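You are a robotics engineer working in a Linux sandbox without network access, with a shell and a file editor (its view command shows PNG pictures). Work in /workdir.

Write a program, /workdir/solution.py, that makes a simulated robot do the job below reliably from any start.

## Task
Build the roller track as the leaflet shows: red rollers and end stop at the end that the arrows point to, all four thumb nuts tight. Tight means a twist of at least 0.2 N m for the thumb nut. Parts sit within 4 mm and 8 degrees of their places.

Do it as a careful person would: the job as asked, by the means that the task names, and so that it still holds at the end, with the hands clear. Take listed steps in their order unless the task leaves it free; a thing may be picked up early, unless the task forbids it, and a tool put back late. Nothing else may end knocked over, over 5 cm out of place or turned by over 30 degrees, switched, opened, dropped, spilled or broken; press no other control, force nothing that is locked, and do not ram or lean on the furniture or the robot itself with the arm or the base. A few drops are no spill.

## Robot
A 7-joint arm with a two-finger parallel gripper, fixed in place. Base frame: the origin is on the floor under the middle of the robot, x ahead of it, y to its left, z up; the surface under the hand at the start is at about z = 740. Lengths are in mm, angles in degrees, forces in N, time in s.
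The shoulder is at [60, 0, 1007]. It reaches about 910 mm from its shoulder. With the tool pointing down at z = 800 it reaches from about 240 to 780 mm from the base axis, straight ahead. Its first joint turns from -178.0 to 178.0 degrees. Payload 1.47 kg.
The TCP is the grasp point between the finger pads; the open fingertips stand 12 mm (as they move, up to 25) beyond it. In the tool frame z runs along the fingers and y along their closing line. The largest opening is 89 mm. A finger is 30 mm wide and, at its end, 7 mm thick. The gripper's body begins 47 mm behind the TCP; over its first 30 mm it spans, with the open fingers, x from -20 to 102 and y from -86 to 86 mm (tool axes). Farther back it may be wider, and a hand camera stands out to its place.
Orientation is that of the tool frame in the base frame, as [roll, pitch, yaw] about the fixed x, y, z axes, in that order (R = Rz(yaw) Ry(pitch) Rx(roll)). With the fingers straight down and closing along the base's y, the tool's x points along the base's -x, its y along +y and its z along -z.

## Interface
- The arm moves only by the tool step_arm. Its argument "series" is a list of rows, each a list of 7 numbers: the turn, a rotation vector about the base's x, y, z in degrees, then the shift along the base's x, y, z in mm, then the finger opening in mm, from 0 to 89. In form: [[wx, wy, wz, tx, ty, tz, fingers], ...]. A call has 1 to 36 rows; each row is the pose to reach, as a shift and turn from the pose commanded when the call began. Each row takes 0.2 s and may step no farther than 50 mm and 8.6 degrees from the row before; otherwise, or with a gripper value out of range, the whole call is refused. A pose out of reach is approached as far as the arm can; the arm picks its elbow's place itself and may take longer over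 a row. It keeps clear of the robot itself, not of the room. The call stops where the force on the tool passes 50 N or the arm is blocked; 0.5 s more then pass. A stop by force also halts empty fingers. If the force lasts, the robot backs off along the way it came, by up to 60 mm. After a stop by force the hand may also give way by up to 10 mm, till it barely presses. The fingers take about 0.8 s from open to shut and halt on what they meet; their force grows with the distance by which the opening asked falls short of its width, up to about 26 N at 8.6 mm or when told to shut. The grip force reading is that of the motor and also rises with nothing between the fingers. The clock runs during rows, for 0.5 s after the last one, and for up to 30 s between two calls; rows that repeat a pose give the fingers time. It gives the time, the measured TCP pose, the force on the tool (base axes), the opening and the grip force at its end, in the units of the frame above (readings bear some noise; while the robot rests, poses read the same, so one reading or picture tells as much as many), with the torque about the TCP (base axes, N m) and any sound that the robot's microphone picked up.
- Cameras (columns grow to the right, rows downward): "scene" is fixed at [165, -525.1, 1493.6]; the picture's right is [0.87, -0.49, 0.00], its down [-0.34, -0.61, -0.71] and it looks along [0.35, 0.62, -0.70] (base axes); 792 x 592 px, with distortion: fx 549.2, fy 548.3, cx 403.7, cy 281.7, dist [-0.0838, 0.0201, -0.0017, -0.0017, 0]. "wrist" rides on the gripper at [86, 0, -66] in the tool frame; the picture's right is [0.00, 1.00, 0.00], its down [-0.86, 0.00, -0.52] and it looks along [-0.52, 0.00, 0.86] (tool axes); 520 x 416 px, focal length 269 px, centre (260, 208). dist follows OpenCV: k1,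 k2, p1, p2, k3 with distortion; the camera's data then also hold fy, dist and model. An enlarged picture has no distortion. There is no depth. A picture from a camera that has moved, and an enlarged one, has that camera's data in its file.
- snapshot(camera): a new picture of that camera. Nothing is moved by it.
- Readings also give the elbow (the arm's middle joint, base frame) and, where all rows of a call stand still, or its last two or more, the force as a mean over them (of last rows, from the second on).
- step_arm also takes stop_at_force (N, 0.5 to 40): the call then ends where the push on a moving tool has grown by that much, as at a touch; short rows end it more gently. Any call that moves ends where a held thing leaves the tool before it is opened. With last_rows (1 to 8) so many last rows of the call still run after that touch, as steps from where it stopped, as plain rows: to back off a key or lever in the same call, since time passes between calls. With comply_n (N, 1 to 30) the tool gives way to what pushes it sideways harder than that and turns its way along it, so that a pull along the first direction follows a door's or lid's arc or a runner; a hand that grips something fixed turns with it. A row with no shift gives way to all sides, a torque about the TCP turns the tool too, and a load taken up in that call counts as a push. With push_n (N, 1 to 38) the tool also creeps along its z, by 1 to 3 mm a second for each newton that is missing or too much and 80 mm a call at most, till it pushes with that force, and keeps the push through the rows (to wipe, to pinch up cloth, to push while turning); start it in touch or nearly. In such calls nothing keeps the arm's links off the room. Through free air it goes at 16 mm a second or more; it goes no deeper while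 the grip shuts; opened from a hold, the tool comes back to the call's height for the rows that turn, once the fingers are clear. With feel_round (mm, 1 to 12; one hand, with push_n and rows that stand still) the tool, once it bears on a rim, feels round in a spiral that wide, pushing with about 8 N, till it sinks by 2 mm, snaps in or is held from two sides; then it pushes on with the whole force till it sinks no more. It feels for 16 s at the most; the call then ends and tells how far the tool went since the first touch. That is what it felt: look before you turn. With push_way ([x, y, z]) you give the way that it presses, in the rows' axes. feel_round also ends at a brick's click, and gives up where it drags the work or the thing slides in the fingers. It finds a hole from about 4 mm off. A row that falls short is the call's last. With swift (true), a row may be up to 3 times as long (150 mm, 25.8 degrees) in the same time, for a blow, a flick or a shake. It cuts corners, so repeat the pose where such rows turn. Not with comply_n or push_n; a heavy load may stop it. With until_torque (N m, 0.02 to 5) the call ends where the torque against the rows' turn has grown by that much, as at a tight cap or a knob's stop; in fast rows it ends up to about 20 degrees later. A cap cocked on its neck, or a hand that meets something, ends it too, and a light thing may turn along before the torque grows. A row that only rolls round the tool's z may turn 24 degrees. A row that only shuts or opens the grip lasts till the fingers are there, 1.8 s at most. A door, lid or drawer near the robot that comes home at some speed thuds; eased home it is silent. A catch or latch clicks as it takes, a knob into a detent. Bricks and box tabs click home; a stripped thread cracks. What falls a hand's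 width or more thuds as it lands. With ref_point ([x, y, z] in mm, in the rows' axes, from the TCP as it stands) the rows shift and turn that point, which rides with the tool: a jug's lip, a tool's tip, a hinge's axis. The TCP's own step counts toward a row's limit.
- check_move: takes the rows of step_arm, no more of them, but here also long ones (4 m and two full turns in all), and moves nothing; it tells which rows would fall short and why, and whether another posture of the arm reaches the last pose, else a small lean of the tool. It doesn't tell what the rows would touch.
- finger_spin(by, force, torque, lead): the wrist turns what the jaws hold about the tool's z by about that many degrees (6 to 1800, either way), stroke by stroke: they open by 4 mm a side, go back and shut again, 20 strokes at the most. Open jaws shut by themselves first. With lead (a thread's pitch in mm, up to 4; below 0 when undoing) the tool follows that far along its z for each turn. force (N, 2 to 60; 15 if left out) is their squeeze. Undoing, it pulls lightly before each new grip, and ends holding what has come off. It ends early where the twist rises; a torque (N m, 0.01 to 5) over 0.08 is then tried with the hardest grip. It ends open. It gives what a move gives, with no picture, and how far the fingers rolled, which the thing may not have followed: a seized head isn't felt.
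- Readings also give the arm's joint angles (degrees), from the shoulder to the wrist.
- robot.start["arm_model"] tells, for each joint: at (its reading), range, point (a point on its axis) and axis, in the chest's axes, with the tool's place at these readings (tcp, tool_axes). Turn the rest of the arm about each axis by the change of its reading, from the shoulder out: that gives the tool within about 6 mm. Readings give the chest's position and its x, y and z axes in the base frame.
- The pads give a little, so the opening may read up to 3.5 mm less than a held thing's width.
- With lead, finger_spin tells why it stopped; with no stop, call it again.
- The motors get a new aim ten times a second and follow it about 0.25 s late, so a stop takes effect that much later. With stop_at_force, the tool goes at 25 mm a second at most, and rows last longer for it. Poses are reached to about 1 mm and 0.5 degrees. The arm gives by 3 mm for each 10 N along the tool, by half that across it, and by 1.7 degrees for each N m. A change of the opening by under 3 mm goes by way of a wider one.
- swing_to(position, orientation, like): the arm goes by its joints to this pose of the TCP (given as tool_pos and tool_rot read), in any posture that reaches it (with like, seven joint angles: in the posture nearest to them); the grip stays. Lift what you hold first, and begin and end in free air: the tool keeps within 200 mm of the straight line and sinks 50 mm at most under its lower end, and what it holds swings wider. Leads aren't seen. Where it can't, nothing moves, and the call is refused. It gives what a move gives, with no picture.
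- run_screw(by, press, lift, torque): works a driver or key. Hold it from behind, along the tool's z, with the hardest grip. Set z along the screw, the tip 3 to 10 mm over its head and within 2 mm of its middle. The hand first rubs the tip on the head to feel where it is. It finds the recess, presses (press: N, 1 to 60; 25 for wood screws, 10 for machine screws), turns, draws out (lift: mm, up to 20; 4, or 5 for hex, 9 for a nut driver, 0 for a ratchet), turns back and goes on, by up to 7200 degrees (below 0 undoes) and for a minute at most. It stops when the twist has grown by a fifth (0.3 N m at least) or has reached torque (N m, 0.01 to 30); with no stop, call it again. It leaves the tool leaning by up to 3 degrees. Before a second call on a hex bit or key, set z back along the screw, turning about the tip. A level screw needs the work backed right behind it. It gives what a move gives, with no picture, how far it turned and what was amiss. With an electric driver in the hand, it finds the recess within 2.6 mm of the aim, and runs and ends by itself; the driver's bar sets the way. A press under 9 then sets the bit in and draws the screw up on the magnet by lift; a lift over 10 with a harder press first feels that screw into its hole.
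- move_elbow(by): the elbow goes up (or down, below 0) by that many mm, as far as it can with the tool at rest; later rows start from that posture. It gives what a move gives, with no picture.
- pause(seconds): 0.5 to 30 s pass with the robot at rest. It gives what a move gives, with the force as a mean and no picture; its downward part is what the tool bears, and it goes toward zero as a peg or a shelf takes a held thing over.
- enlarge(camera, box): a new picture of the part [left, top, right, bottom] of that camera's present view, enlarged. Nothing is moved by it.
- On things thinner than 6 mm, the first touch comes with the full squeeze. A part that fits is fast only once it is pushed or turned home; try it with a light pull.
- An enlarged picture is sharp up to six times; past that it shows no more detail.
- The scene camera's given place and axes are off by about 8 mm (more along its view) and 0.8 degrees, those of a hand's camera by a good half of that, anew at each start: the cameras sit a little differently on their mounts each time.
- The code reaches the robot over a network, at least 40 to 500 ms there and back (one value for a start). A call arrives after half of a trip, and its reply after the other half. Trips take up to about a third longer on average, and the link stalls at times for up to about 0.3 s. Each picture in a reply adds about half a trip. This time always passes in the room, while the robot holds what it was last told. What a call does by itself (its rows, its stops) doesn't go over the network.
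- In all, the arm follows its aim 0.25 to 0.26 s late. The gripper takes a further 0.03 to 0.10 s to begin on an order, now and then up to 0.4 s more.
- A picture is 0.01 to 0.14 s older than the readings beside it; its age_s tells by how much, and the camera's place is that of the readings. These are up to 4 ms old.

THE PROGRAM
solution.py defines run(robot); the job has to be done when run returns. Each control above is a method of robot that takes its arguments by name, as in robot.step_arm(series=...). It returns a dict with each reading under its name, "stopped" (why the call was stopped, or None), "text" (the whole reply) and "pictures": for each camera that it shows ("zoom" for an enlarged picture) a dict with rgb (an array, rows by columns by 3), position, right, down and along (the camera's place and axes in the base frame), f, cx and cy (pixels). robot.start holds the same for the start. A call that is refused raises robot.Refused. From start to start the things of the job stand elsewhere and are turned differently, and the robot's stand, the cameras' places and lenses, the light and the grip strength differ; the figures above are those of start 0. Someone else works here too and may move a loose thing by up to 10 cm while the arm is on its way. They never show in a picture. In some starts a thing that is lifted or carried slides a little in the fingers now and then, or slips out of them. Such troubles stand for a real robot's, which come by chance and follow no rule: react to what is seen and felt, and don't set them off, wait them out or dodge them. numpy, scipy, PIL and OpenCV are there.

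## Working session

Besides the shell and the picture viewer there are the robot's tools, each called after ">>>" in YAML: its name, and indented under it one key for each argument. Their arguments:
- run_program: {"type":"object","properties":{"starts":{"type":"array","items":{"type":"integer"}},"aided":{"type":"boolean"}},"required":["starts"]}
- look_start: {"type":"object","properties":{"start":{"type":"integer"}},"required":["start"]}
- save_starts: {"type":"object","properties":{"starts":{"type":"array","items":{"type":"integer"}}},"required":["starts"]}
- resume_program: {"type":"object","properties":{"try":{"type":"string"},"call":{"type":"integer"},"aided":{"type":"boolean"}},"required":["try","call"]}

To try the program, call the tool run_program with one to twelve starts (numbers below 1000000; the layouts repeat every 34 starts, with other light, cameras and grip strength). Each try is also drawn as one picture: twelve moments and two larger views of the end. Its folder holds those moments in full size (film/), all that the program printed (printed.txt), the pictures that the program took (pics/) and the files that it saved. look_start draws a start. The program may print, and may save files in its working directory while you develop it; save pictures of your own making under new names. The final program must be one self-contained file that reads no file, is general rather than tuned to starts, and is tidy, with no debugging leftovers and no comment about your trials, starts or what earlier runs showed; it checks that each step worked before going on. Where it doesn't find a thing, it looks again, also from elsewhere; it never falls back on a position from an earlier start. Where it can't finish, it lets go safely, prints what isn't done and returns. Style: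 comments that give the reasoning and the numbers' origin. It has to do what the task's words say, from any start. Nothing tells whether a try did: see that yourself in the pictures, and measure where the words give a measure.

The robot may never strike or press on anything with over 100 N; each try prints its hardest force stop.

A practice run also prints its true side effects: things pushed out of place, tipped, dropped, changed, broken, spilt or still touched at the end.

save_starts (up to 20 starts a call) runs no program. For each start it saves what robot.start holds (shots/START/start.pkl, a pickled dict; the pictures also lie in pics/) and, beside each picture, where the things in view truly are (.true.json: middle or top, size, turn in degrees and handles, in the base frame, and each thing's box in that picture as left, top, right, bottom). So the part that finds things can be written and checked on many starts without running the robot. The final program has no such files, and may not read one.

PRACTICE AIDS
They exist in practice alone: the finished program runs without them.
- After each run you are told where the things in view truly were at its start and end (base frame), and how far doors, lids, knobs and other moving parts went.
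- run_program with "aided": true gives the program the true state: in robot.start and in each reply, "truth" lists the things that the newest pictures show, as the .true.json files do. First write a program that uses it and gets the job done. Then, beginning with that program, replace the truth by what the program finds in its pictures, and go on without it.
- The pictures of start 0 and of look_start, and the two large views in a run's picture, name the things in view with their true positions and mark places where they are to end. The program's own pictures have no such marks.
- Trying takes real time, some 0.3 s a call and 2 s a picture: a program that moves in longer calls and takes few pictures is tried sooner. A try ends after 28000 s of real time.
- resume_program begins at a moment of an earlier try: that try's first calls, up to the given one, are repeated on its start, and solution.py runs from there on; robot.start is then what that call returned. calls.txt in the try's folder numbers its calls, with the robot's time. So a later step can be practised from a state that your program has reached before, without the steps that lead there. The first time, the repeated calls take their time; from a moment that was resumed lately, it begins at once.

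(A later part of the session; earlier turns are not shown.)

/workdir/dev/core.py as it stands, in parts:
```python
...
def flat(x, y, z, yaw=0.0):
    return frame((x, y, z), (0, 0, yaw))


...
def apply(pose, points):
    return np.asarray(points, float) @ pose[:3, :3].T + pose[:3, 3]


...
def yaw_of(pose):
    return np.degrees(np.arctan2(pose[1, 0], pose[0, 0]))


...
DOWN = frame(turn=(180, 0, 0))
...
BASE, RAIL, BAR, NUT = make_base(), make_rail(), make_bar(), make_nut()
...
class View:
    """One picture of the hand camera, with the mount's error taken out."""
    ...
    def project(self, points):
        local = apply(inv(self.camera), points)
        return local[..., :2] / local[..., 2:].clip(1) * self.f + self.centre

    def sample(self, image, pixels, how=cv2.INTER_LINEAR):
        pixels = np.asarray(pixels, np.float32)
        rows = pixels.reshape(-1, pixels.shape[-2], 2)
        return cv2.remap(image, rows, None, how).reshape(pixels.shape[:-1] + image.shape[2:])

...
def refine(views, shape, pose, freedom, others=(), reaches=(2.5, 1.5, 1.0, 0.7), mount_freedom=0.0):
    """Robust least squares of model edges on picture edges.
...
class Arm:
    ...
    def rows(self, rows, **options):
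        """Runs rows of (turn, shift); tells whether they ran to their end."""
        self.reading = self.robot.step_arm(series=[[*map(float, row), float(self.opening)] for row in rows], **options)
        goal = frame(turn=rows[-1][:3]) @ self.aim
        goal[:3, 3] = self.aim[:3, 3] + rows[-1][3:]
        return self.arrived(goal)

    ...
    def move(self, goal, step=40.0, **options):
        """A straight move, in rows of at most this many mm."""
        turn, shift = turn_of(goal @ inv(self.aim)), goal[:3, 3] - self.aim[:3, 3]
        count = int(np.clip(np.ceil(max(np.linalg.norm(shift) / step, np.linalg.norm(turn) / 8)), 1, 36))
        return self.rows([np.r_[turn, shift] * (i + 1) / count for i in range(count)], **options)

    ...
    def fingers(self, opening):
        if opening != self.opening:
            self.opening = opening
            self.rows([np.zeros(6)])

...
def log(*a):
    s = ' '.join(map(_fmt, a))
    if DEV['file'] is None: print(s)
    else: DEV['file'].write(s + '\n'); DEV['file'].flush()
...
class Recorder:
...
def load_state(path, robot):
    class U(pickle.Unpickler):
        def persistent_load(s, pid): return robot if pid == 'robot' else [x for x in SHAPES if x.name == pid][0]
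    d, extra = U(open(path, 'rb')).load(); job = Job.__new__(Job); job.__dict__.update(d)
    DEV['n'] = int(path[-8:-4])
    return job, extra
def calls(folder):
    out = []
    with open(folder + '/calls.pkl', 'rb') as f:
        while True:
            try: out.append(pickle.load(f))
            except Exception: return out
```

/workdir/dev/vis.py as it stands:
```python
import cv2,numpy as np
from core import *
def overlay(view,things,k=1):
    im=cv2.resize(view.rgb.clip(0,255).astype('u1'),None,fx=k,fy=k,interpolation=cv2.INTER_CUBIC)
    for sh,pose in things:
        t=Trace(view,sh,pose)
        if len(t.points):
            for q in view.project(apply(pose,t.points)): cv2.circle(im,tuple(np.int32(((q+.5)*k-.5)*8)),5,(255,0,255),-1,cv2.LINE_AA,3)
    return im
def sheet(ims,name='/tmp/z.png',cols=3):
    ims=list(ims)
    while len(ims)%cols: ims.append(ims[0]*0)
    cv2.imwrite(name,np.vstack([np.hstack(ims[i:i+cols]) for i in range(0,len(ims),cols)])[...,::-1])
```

View /tmp/z.png

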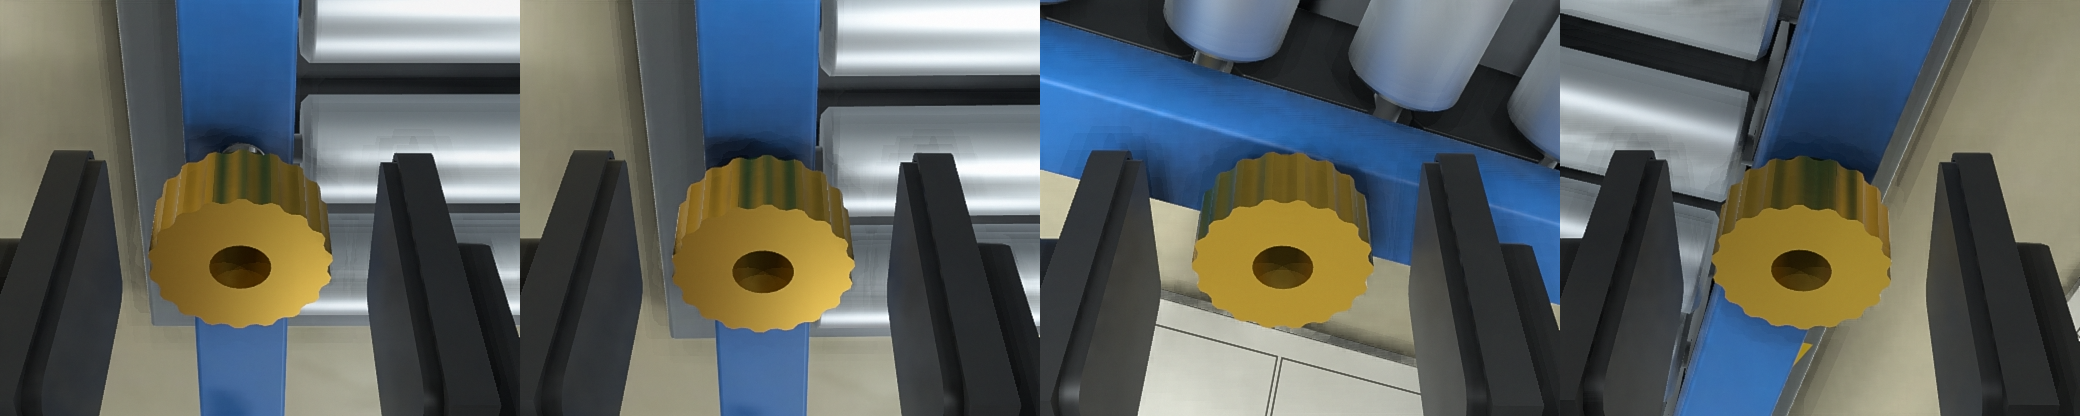

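```bash
cd /workdir && cat > solution.py <<'E'
import sys
sys.path.insert(0, '/workdir/dev')
from core import *
def run(robot):
    r = Recorder(robot)
    job, steps = load_state('/workdir/runs/007_start0/state_0242.pkl', r)
    arm = job.arm; arm.reading = robot.start; arm.opening = 0; arm.aim = arm.pose
    def show(tag):
        a = arm.reading
        print(tag, a['t'], a['tool_pos'], a['tool_rot'], a['force'], a['moment'], a['grip_width'], a['joint angles'][2::2], (a['stopped'] or '')[:60])
    def roll(by, step, down=0, **k):
        n = int(np.ceil(abs(by) / step))
        return arm.rows([np.r_[arm.aim[:3, 2] * by * (i + 1) / n, 0, 0, -down * (i + 1) / n] for i in range(n)], **k)
    stud = job.base @ steps[0][1]
    roll(40, 8, 0.8); show('first')
    try:
        roll(-40, 20, 0.1); roll(40, 20, 0.1); show('shift allowed')
    except robot.Refused as e: print(e)
    z = arm.aim[2, 3]
    for i in range(10):
        arm.fingers(34)
        goal = flat(*stud[:2, 3], z, yaw_of(arm.aim)) @ DOWN
        arm.move(goal)
        roll(-(arm.reading['joint angles'][6] + 140), 23.9); show(' back')
        arm.fingers(0)
        ok = roll(280, 23.9, until_torque=0.15); show('turn')
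        z -= 280 / 360 * 1.25
        if not ok: break
    for i in range(6):
        roll(4, 2); show('more')
    arm.fingers(34); show('open')
    r.enlarge(camera='wrist', box=[170, 200, 350, 344])
E
```

```text
(no output)
```

>>> resume_program:
  try: "runs/007_start0"
  call: 256
  aided: true

```text
start 0: the program ran to its end; ended at 408 s after 51 calls; force stops 0; side effects: none; picture: runs/009_start0/film.png
truly, at the start (base frame, mm): track base middle [612.0, 96.0, 772.0], turned -87.0 degrees; notched rail middle [565.0, 324.0, 755.0], turned 2.0 degrees; guide bar middle [589.0, 420.0, 753.0], turned -1.0 degrees; notched rail middle [550.0, 369.0, 755.0], turned 0.0 degrees; guide bar middle [551.0, 488.0, 753.0], turned -1.0 degrees; plain roller middle [424.0, -263.0, 759.0], turned 15.0 degrees; plain roller middle [465.0, -252.0, 759.0], turned 15.0 degrees; plain roller middle [546.0, -231.0, 759.0], turned 15.0 degrees; plain roller middle [587.0, -220.0, 759.0], turned 15.0 degrees; plain roller middle [668.0, -199.0, 759.0], turned 15.0 degrees; plain roller middle [708.0, -188.0, 759.0], turned 15.0 degrees; brake roller middle [505.0, -242.0, 759.0], turned 15.0 degrees; brake roller middle [627.0, -210.0, 759.0], turned 15.0 degrees; end stop middle [385.0, -31.0, 750.0], turned -176.0 degrees; sensor bridge middle [458.0, -55.0, 765.0], turned 29.0 degrees; tray sensor middle [497.0, 264.0, 755.0], turned -83.0 degrees
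truly, at the end (base frame, mm): track base middle [612.0, 96.0, 772.0], turned -87.0 degrees; notched rail middle [660.0, 98.0, 765.0], turned -88.0 degrees; guide bar middle [660.0, 98.0, 793.0], turned -88.0 degrees; notched rail middle [565.0, 94.0, 765.0], turned -88.0 degrees; guide bar middle [565.0, 93.0, 794.0], turned -87.0 degrees; plain roller middle [608.0, 216.0, 771.0], turned 93.0 degrees; plain roller middle [607.0, 182.0, 771.0], turned 93.0 degrees; plain roller middle [610.0, 148.0, 771.0], turned 93.0 degrees; plain roller middle [612.0, 113.0, 771.0], turned 93.0 degrees; plain roller middle [613.0, 80.0, 771.0], turned 93.0 degrees; plain roller middle [615.0, 46.0, 771.0], turned 93.0 degrees; brake roller middle [618.0, -23.0, 771.0], turned 93.0 degrees; brake roller middle [616.0, 12.0, 771.0], turned 93.0 degrees; end stop middle [385.0, -31.0, 750.0], turned -176.0 degrees; sensor bridge middle [458.0, -55.0, 765.0], turned 29.0 degrees; tray sensor middle [497.0, 264.0, 755.0], turned -83.0 degrees
, 0.0, 151.2] [0.3, -0.4, -0.5] [-0.03, 0.01, 0.01] 34.4 [41.3, -32.0, -117.2] 
turn 344.1 [655.6, 164.8, 829.3] [-179.8, -0.2, -129.6] [0.8, -2.6, -0.1] [-0.03, -0.02, 0.0] 25.5 [-11.0, 7.8, 140.6] 
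 back 349.2 [655.2, 166.6, 828.8] [-180.0, 0.1, 151.1] [-0.7, 0.4, -0.4] [-0.01, 0.0, -0.04] 34.4 [40.1, -31.4, -117.4] 
turn 353.3 [655.4, 164.8, 827.8] [-179.8, -0.3, -129.1] [2.7, -1.1, 0.6] [0.05, 0.0, -0.02] 26.1 [-10.6, 7.4, 140.3] 
 back 358.2 [654.8, 166.8, 828.7] [179.8, 0.1, 151.7] [0.2, -0.2, 0.0] [-0.02, -0.03, -0.02] 33.7 [40.7, -31.8, -117.7] 
turn 362.3 [655.3, 164.5, 827.5] [-179.9, -0.1, -129.0] [-0.8, -1.3, -0.8] [0.0, -0.03, 0.03] 25.6 [-11.7, 8.5, 139.5] 
 back 367.4 [655.0, 166.0, 828.1] [180.0, -0.2, 150.8] [0.2, 0.0, -0.3] [-0.02, 0.02, -0.01] 34.2 [41.4, -32.2, -116.8] 
turn 371.4 [655.4, 164.6, 826.9] [-179.9, -0.1, -129.8] [0.0, -3.8, 0.4] [-0.05, -0.08, -0.04] 25.2 [-11.1, 8.1, 140.4] 
 back 376.4 [654.9, 166.8, 827.0] [-179.9, 0.0, 151.1] [0.6, 0.2, 0.8] [0.02, -0.03, 0.0] 34.7 [40.3, -31.7, -117.2] 
turn 380.6 [655.3, 164.7, 826.1] [-179.8, 0.0, -129.4] [-1.9, -3.0, 1.6] [-0.03, -0.02, 0.02] 26.0 [-9.9, 7.1, 140.7] 
 back 385.5 [655.3, 167.0, 825.4] [179.9, 0.0, 151.7] [-0.2, 1.1, -0.1] [0.01, 0.01, 0.0] 33.5 [41.2, -32.5, -117.4] 
turn 389.9 [655.8, 164.7, 824.4] [-179.8, 0.0, -128.9] [0.1, -4.1, -0.9] [-0.02, 0.0, 0.02] 25.2 [-11.6, 8.5, 139.3] 
 back 394.9 [655.2, 166.4, 824.9] [179.9, -0.3, 150.6] [-0.7, 0.4, -0.1] [-0.01, -0.02, 0.01] 34.3 [41.2, -32.3, -116.5] 
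turn 398.7 [656.1, 165.7, 823.6] [-179.7, 0.0, -41.4] [-1.9, 0.1, 0.3] [-0.05, 0.17, -0.17] 25.2 [5.4, -3.8, 59.1] stopped in row 10: the torque grew by the amount asked; the 
more 399.8 [656.4, 165.4, 823.6] [-179.7, 0.1, -44.6] [-1.9, 1.6, -0.2] [-0.13, 0.11, 0.22] 25.2 [4.8, -3.3, 62.0] 
more 400.8 [656.5, 165.3, 823.5] [-179.8, 0.0, -48.4] [-3.3, 1.1, -1.1] [0.02, 0.08, 0.21] 25.2 [3.9, -2.8, 65.6] 
more 401.8 [656.6, 165.2, 823.5] [-179.8, 0.0, -52.5] [-3.4, 0.9, 0.0] [0.02, 0.07, 0.3] 25.2 [3.1, -2.2, 69.3] 
more 403.0 [656.5, 165.1, 823.5] [-179.7, -0.1, -56.6] [-2.8, 1.8, 0.1] [0.03, 0.15, 0.27] 25.9 [2.3, -1.8, 73.1] 
more 404.1 [656.8, 164.2, 823.4] [-179.7, 0.0, -60.6] [0.3, 0.9, 0.9] [-0.04, 0.13, 0.18] 25.9 [1.6, -1.0, 76.6] 
more 405.9 [656.6, 164.6, 823.4] [-179.8, -0.1, -64.8] [-1.9, -0.3, 0.1] [0.05, -0.06, 0.08] 26.3 [0.7, -0.6, 80.6] 
open 407.7 [656.3, 164.9, 824.1] [-179.8, -0.1, -64.8] [0.2, -0.6, 0.1] [0.02, -0.01, -0.01] 33.7 [0.6, -0.6, 80.6]
```

```bash
cd /workdir; head -8 runs/009_start0/printed.txt; tail -8 runs/009_start0/dev.log | cut -c1-400
```

```text
first 322.9 [656.9, 166.3, 832.7] [180.0, -0.1, -127.4] [2.7, -0.7, 1.2] [0.01, 0.04, 0.01] 26.2 [-9.0, 6.5, 139.1] 
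shift allowed 325.0 [656.8, 166.3, 832.7] [-179.9, -0.1, -127.0] [3.6, -1.2, 1.5] [0.04, 0.03, -0.01] 26.2 [-9.7, 6.9, 138.5] 
 back 330.8 [655.2, 166.5, 831.5] [179.9, -0.1, 151.7] [0.4, 0.1, 0.6] [0.01, 0.0, 0.0] 34.0 [40.9, -31.6, -118.0] 
turn 334.8 [655.9, 165.2, 830.5] [-179.8, -0.1, -129.0] [0.0, -2.4, 0.2] [0.02, 0.03, 0.06] 25.5 [-11.4, 8.1, 139.7] 
 back 339.7 [654.5, 166.9, 830.4] [179.9, 0.0, 151.2] [0.3, -0.4, -0.5] [-0.03, 0.01, 0.01] 34.4 [41.3, -32.0, -117.2] 
turn 344.1 [655.6, 164.8, 829.3] [-179.8, -0.2, -129.6] [0.8, -2.6, -0.1] [-0.03, -0.02, 0.0] 25.5 [-11.0, 7.8, 140.6] 
 back 349.2 [655.2, 166.6, 828.8] [-180.0, 0.1, 151.1] [-0.7, 0.4, -0.4] [-0.01, 0.0, -0.04] 34.4 [40.1, -31.4, -117.4] 
turn 353.3 [655.4, 164.8, 827.8] [-179.8, -0.3, -129.1] [2.7, -1.1, 0.6] [0.05, 0.0, -0.02] 26.1 [-10.6, 7.4, 140.3] 
   #285 step_ [-0.0, 0.0, -280.0, 0.0, 0.0, 0.0, 0.0] t 398.70 [656.1, 165.7, 823.6] [-179.7, 0.0, -41.4] F [-1.9, 0.1, 0.3] g 25.20 26.20 stopped in row 10: the torque grew by the amount asked; the commanded pose is now the measured one
   #286 step_ [0.0, 0.0, -4.0, 0.0, 0.0, 0.0, 0.0] t 399.80 [656.4, 165.4, 823.6] [-179.7, 0.1, -44.6] F [-1.9, 1.6, -0.2] g 25.20 26.20
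   #287 step_ [0.0, 0.0, -4.0, 0.0, 0.0, 0.0, 0.0] t 400.80 [656.5, 165.3, 823.5] [-179.8, 0.0, -48.4] F [-3.3, 1.1, -1.1] g 25.20 25.70
   #288 step_ [0.0, 0.0, -4.0, 0.0, 0.0, 0.0, 0.0] t 401.80 [656.6, 165.2, 823.5] [-179.8, 0.0, -52.5] F [-3.4, 0.9, 0.0] g 25.20 26.30
   #289 step_ [0.0, 0.0, -4.0, 0.0, 0.0, 0.0, 0.0] t 403.00 [656.5, 165.1, 823.5] [-179.7, -0.1, -56.6] F [-2.8, 1.8, 0.1] g 25.90 25.50
   #290 step_ [0.0, 0.0, -4.0, 0.0, 0.0, 0.0, 0.0] t 404.10 [656.8, 164.2, 823.4] [-179.7, 0.0, -60.6] F [0.3, 0.9, 0.9] g 25.90 26.50
   #291 step_ [0.0, 0.0, -4.0, 0.0, 0.0, 0.0, 0.0] t 405.90 [656.6, 164.6, 823.4] [-179.8, -0.1, -64.8] F [-1.9, -0.3, 0.1] g 26.30 26.20
   #292 step_ [0.0, 0.0, 0.0, 0.0, 0.0, 0.0, 34.0] t 407.70 [656.3, 164.9, 824.1] [-179.8, -0.1, -64.8] F [0.2, -0.6, 0.1] g 33.70 0.10
```

```bash
cd /workdir && sed -n '296,301p' runs/009_start0/calls.txt; cat > solution.py <<'E'
import sys
sys.path.insert(0, '/workdir/dev')
from core import *
def run(robot):
    r = Recorder(robot)
    arm = Arm(r); arm.opening = 0
    def show(tag):
        a = arm.reading
        log(tag, a['tool_rot'][2], a['tool_pos'][2], a['moment'][2], a['grip_width'], (a['stopped'] or '')[:40], a.get('sound'))
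    def roll(by, step, down=0, **k):
        n = int(np.ceil(abs(by) / step))
        return arm.rows([np.r_[arm.aim[:3, 2] * by * (i + 1) / n, 0, 0, -down * (i + 1) / n] for i in range(n)], **k)
    pic = lambda: r.enlarge(camera='wrist', box=[205, 240, 315, 328])
    roll(130, 20); show('fast'); pic()
    for i in range(40):
        roll(3, 3); show('step'); pic()
    for tq in (0.25, 0.3, 0.35, 0.4, 0.5):
        arm.fingers(34); roll(-30, 20); arm.fingers(0)
        roll(36, 2, until_torque=tq); show('until %.2f' % tq); pic()
    arm.fingers(34); arm.fingers(0)
    for i in range(10):
        roll(-2, 2); show('undo'); pic()
E
```

```text
296 391.8 s step_arm
297 394.9 s step_arm
298 396.2 s step_arm
299 398.7 s step_arm
300 399.8 s step_arm
301 400.8 s step_arm
```

>>> resume_program:
  try: "runs/009_start0"
  call: 298

```text
start 0: the program ran to its end; ended at 495 s after 129 calls; force stops 0; side effects: rt nut2 is still touched; picture: runs/010_start0/film.png
truly, at the start (base frame, mm): track base middle [612.0, 96.0, 772.0], turned -87.0 degrees; notched rail middle [565.0, 324.0, 755.0], turned 2.0 degrees; guide bar middle [589.0, 420.0, 753.0], turned -1.0 degrees; notched rail middle [550.0, 369.0, 755.0], turned 0.0 degrees; guide bar middle [551.0, 488.0, 753.0], turned -1.0 degrees; plain roller middle [424.0, -263.0, 759.0], turned 15.0 degrees; plain roller middle [465.0, -252.0, 759.0], turned 15.0 degrees; plain roller middle [546.0, -231.0, 759.0], turned 15.0 degrees; plain roller middle [587.0, -220.0, 759.0], turned 15.0 degrees; plain roller middle [668.0, -199.0, 759.0], turned 15.0 degrees; plain roller middle [708.0, -188.0, 759.0], turned 15.0 degrees; brake roller middle [505.0, -242.0, 759.0], turned 15.0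 degrees; brake roller middle [627.0, -210.0, 759.0], turned 15.0 degrees; end stop middle [385.0, -31.0, 750.0], turned -176.0 degrees; sensor bridge middle [458.0, -55.0, 765.0], turned 29.0 degrees; tray sensor middle [497.0, 264.0, 755.0], turned -83.0 degrees
truly, at the end (base frame, mm): track base middle [612.0, 96.0, 772.0], turned -87.0 degrees; notched rail middle [660.0, 98.0, 765.0], turned -88.0 degrees; guide bar middle [660.0, 98.0, 793.0], turned -88.0 degrees; notched rail middle [565.0, 94.0, 765.0], turned -87.0 degrees; guide bar middle [565.0, 93.0, 794.0], turned -87.0 degrees; plain roller middle [608.0, 216.0, 771.0], turned 93.0 degrees; plain roller middle [607.0, 182.0, 771.0], turned 93.0 degrees; plain roller middle [610.0, 148.0, 771.0], turned 93.0 degrees; plain roller middle [612.0, 113.0, 771.0], turned 93.0 degrees; plain roller middle [613.0, 80.0, 771.0], turned 93.0 degrees; plain roller middle [615.0, 46.0, 771.0], turned 93.0 degrees; brake roller middle [618.0, -23.0, 771.0], turned 93.0 degrees; brake roller middle [616.0, 12.0, 771.0], turned 93.0 degrees; end stop middle [385.0, -31.0, 750.0], turned -176.0 degrees; sensor bridge middle [458.0, -55.0, 765.0], turned 29.0 degrees; tray sensor middle [497.0, 264.0, 755.0], turned -83.0 degrees
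```

```bash
cd /workdir; cat > /tmp/t11.py <<'E'
import sys; sys.path[:0]=['/workdir/dev']
from vis import *
d=sys.argv[1];C=calls(d);job,_=load_state('runs/007_start0/state_0242.pkl',None)
ims=[];prev=None
for n,k,r in C:
    if 'tool_pos' in r: a=r;kk=k
    if n=='enlarge':
        v=View(r['pictures']['zoom'],26,job.eyes)
        P=refine([v],NUT,flat(655.8,165.5,796.3,yaw_of(v.tool)),(2,2,.5,0,0,0),reaches=(2,1.5,1,.7))
        t=np.radians(np.arange(0,360,1.0));W=flat(*P[:3,3])
        pts=np.c_[12.7*np.cos(t),12.7*np.sin(t),np.full(360,15.9)]
        g=v.sample(v.rgb,v.project(apply(W,pts)));y=g[:,0]-g[:,2]
        far=np.cos(t-np.radians(yaw_of(v.tool)+180))>0.5
        sp=[np.sum((y-y[far].mean())[far]*np.exp(-1j*m*t[far])) for m in range(16,26)]
        m=16+int(np.argmax(np.abs(sp)));ph=-np.degrees(np.angle(sp[4]))/20
        print(round(a['t']),'yaw',a['tool_rot'][2],'M',a['moment'][2],'w',a['grip_width'],'nut',m,round(ph,1),P[:3,3],(a['stopped'] or '')[:40],kk.get('until_torque',''))
        ims.append(cv2.resize(r['pictures']['zoom']['rgb'],(260,208),interpolation=cv2.INTER_AREA))
sheet(ims[10:42],cols=8)
E
python3 /tmp/t11.py runs/010_start0
```

```text
398 yaw 20.0 M 0.01 w 26.0 nut 18 5.1 [655.48 165.7  796.39]  
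399 yaw 17.3 M 0.03 w 26.0 nut 18 2.2 [655.58 166.02 796.38]  
400 yaw 14.0 M 0.0 w 26.0 nut 18 -0.1 [655.5  165.65 796.43]  
401 yaw 11.2 M -0.01 w 25.4 nut 18 -2.5 [655.25 165.82 796.47]  
402 yaw 8.1 M 0.03 w 25.4 nut 18 -6.8 [655.35 165.99 796.47]  
403 yaw 5.2 M -0.01 w 25.4 nut 18 8.7 [655.46 165.89 796.5 ]  
404 yaw 2.1 M 0.04 w 25.4 nut 18 5.8 [655.49 165.99 796.51]  
405 yaw -0.7 M 0.0 w 25.4 nut 18 3.1 [655.39 166.01 796.5 ]  
406 yaw -4.0 M 0.02 w 25.4 nut 18 0.7 [655.54 166.01 796.53]  
407 yaw -7.0 M 0.0 w 25.4 nut 18 -2.5 [655.4  166.12 796.51]  
408 yaw -9.9 M 0.04 w 25.4 nut 18 -5.2 [655.56 166.04 796.44]  
409 yaw -12.7 M -0.01 w 25.4 nut 18 -7.4 [655.55 166.08 796.51]  
410 yaw -15.9 M 0.04 w 25.4 nut 18 8.5 [655.45 166.22 796.53]  
411 yaw -19.0 M 0.02 w 25.4 nut 17 7.5 [655.31 166.05 796.53]  
412 yaw -21.7 M 0.04 w 25.4 nut 17 5.4 [655.62 166.16 796.51]  
413 yaw -24.6 M 0.05 w 25.4 nut 16 2.9 [655.64 166.08 796.48]  
414 yaw -28.0 M 0.07 w 25.4 nut 18 -1.4 [655.55 166.21 796.49]  
415 yaw -30.8 M 0.08 w 25.4 nut 18 -6.8 [655.33 166.08 796.46]  
416 yaw -33.6 M 0.08 w 25.4 nut 18 6.3 [655.59 166.19 796.43]  
417 yaw -36.5 M 0.19 w 25.4 nut 18 2.7 [655.29 166.56 796.47]  
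418 yaw -39.6 M 0.18 w 25.4 nut 18 -0.1 [655.51 166.28 796.41]  
419 yaw -42.3 M 0.14 w 25.4 nut 18 -1.6 [655.38 166.49 796.41]  
420 yaw -45.4 M 0.18 w 25.4 nut 18 -3.5 [655.61 166.58 796.41]  
421 yaw -48.5 M 0.25 w 25.4 nut 18 -4.8 [655.51 166.63 796.42]  
422 yaw -51.3 M 0.28 w 25.4 nut 18 -5.8 [655.54 166.47 796.42]  
424 yaw -54.4 M 0.23 w 25.5 nut 18 -7.4 [655.74 166.49 796.43]  
424 yaw -57.2 M 0.27 w 25.5 nut 18 8.7 [655.74 166.48 796.47]  
426 yaw -60.0 M 0.22 w 25.5 nut 18 8.8 [655.7  166.38 796.47]  
427 yaw -63.1 M 0.18 w 26.3 nut 18 8.5 [655.46 166.46 796.44]  
428 yaw -65.9 M 0.14 w 26.3 nut 18 8.0 [655.45 166.57 796.43]  
429 yaw -69.3 M 0.16 w 26.3 nut 18 6.2 [655.85 166.4  796.56]  
430 yaw -72.3 M 0.13 w 25.7 nut 18 5.1 [656.17 166.4  796.43]  
431 yaw -75.2 M 0.09 w 25.7 nut 18 4.4 [655.71 166.76 796.43]  
432 yaw -78.3 M 0.04 w 25.1 nut 18 3.6 [655.94 166.45 796.5 ]  
433 yaw -81.0 M 0.21 w 25.1 nut 18 4.4 [655.88 166.63 796.49]  
434 yaw -83.9 M 0.28 w 25.1 nut 18 4.7 [655.78 166.68 796.43]  
435 yaw -86.7 M 0.34 w 25.4 nut 18 4.7 [655.93 166.48 796.44]  
436 yaw -89.8 M 0.27 w 25.4 nut 18 4.7 [655.82 166.58 796.53]  
437 yaw -93.2 M 0.17 w 25.4 nut 18 4.8 [655.85 166.59 796.43]  
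438 yaw -96.1 M 0.22 w 25.9 nut 18 4.9 [656.15 166.78 796.44]  
439 yaw -99.2 M 0.18 w 25.9 nut 18 4.5 [656.04 166.67 796.47]  
446 yaw -84.5 M -0.1 w 25.0 nut 18 3.8 [655.61 166.47 796.44] stopped in row 9: the torque grew by the 0.25
455 yaw -89.6 M 0.26 w 25.2 nut 18 3.7 [656.07 166.44 796.41]  0.3
463 yaw -89.1 M -0.11 w 25.2 nut 18 2.4 [655.88 166.59 796.43] stopped in row 16: the torque grew by th 0.35
473 yaw -94.3 M 0.12 w 25.7 nut 18 1.9 [655.97 166.34 796.5 ]  0.4
482 yaw -100.2 M 0.21 w 25.8 nut 18 0.8 [656.01 166.57 796.43]  0.5
485 yaw -99.0 M -0.13 w 26.0 nut 18 1.7 [655.91 166.78 796.45]  
486 yaw -97.0 M -0.09 w 25.6 nut 18 1.6 [656.17 166.5  796.42]  
488 yaw -95.1 M -0.1 w 25.6 nut 18 1.5 [656.17 166.37 796.49]  
488 yaw -92.9 M -0.08 w 25.6 nut 18 1.2 [655.97 166.38 796.47]  
490 yaw -90.9 M -0.09 w 25.0 nut 18 1.4 [655.97 166.43 796.44]  
491 yaw -89.1 M -0.09 w 25.0 nut 18 1.3 [655.95 166.58 796.44]  
492 yaw -87.1 M -0.21 w 25.0 nut 18 1.0 [656.05 166.38 796.44]  
493 yaw -85.3 M -0.23 w 25.0 nut 18 1.2 [655.85 166.66 796.5 ]  
494 yaw -83.5 M -0.31 w 25.0 nut 18 1.1 [655.88 166.02 796.46]  
495 yaw -81.5 M -0.32 w 25.4 nut 18 0.4 [655.9  166.72 796.48]  
```

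View /tmp/z.png

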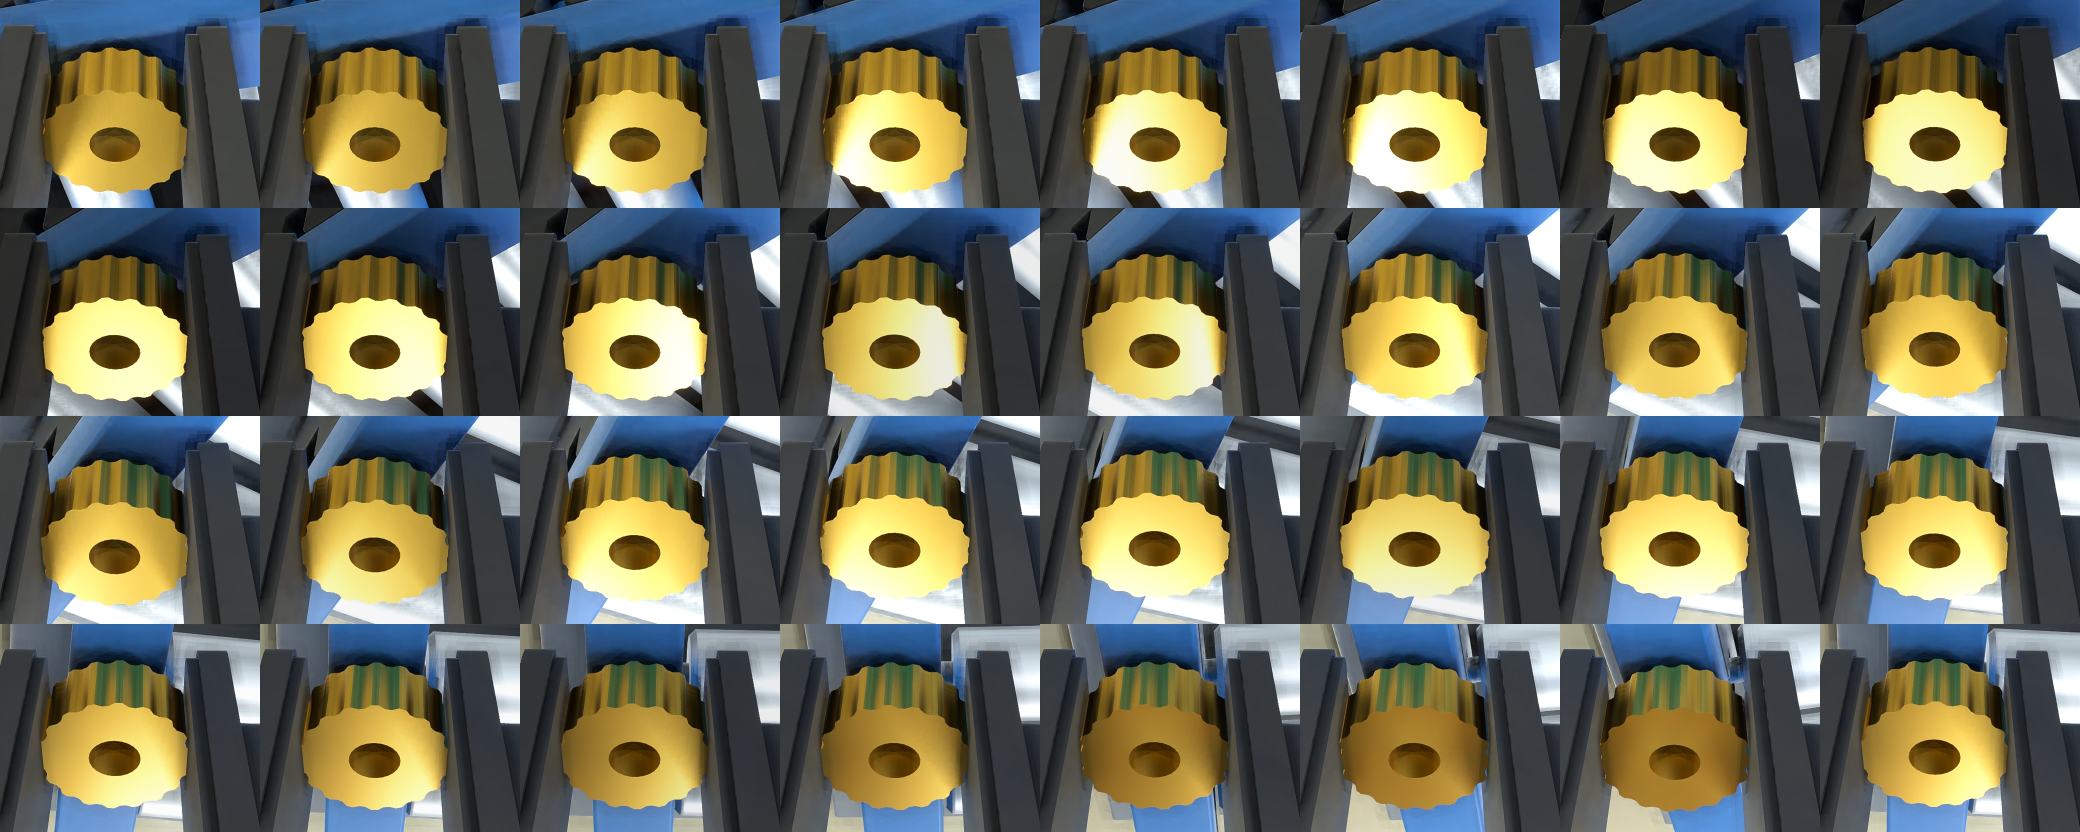

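```bash
cd /workdir && sed -i 's/np.angle(sp\[4\]))\/20/np.angle(sp[2]))\/18; prev=ph if prev is None else prev+(ph-prev+10)%20-10; ph=prev/; s/,P\[:3,3\],(a/,(a/' /tmp/t11.py && python3 /tmp/t11.py runs/010_start0 | awk '{print $3,$5,$7,$10,$NF}' | paste - - - -
```

```text
20.0 0.01 26.0 3.0 3.0	17.3 0.03 26.0 0.4 0.4	14.0 0.0 26.0 -2.4 -2.4	11.2 -0.01 25.4 -4.7 -4.7
8.1 0.03 25.4 -7.9 -7.9	5.2 -0.01 25.4 -10.8 -10.8	2.1 0.04 25.4 -13.4 -13.4	-0.7 0.0 25.4 -16.1 -16.1
-4.0 0.02 25.4 -19.1 -19.1	-7.0 0.0 25.4 -22.1 -22.1	-9.9 0.04 25.4 -24.6 -24.6	-12.7 -0.01 25.4 -27.5 -27.5
-15.9 0.04 25.4 -30.6 -30.6	-19.0 0.02 25.4 -34.0 -34.0	-21.7 0.04 25.4 -36.3 -36.3	-24.6 0.05 25.4 -39.1 -39.1
-28.0 0.07 25.4 -42.3 -42.3	-30.8 0.08 25.4 -44.7 -44.7	-33.6 0.08 25.4 -47.3 -47.3	-36.5 0.19 25.4 -49.9 -49.9
-39.6 0.18 25.4 -52.8 -52.8	-42.3 0.14 25.4 -54.7 -54.7	-45.4 0.18 25.4 -56.6 -56.6	-48.5 0.25 25.4 -58.4 -58.4
-51.3 0.28 25.4 -60.0 -60.0	-54.4 0.23 25.5 -61.9 -61.9	-57.2 0.27 25.5 -63.8 -63.8	-60.0 0.22 25.5 -63.9 -63.9
-63.1 0.18 26.3 -64.1 -64.1	-65.9 0.14 26.3 -64.2 -64.2	-69.3 0.16 26.3 -64.5 -64.5	-72.3 0.13 25.7 -64.6 -64.6
-75.2 0.09 25.7 -64.0 -64.0	-78.3 0.04 25.1 -64.1 -64.1	-81.0 0.21 25.1 -64.2 -64.2	-83.9 0.28 25.1 -64.7 -64.7
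-86.7 0.34 25.4 -65.0 -65.0	-89.8 0.27 25.4 -65.4 -65.4	-93.2 0.17 25.4 -65.4 -65.4	-96.1 0.22 25.9 -65.8 -65.8
-99.2 0.18 25.9 -65.9 -65.9	-84.5 -0.1 25.0 -66.0 0.25	-89.6 0.26 25.2 -66.6 0.3	-89.1 -0.11 25.2 -67.8 0.35
-94.3 0.12 25.7 -69.0 0.4	-100.2 0.21 25.8 -70.0 0.5	-99.0 -0.13 26.0 -69.2 -69.2	-97.0 -0.09 25.6 -69.4 -69.4
-95.1 -0.1 25.6 -69.4 -69.4	-92.9 -0.08 25.6 -69.3 -69.3	-90.9 -0.09 25.0 -69.2 -69.2	-89.1 -0.09 25.0 -69.2 -69.2
-87.1 -0.21 25.0 -69.1 -69.1	-85.3 -0.23 25.0 -68.8 -68.8	-83.5 -0.31 25.0 -68.4 -68.4	-81.5 -0.32 25.4 -68.0 -68.0
```

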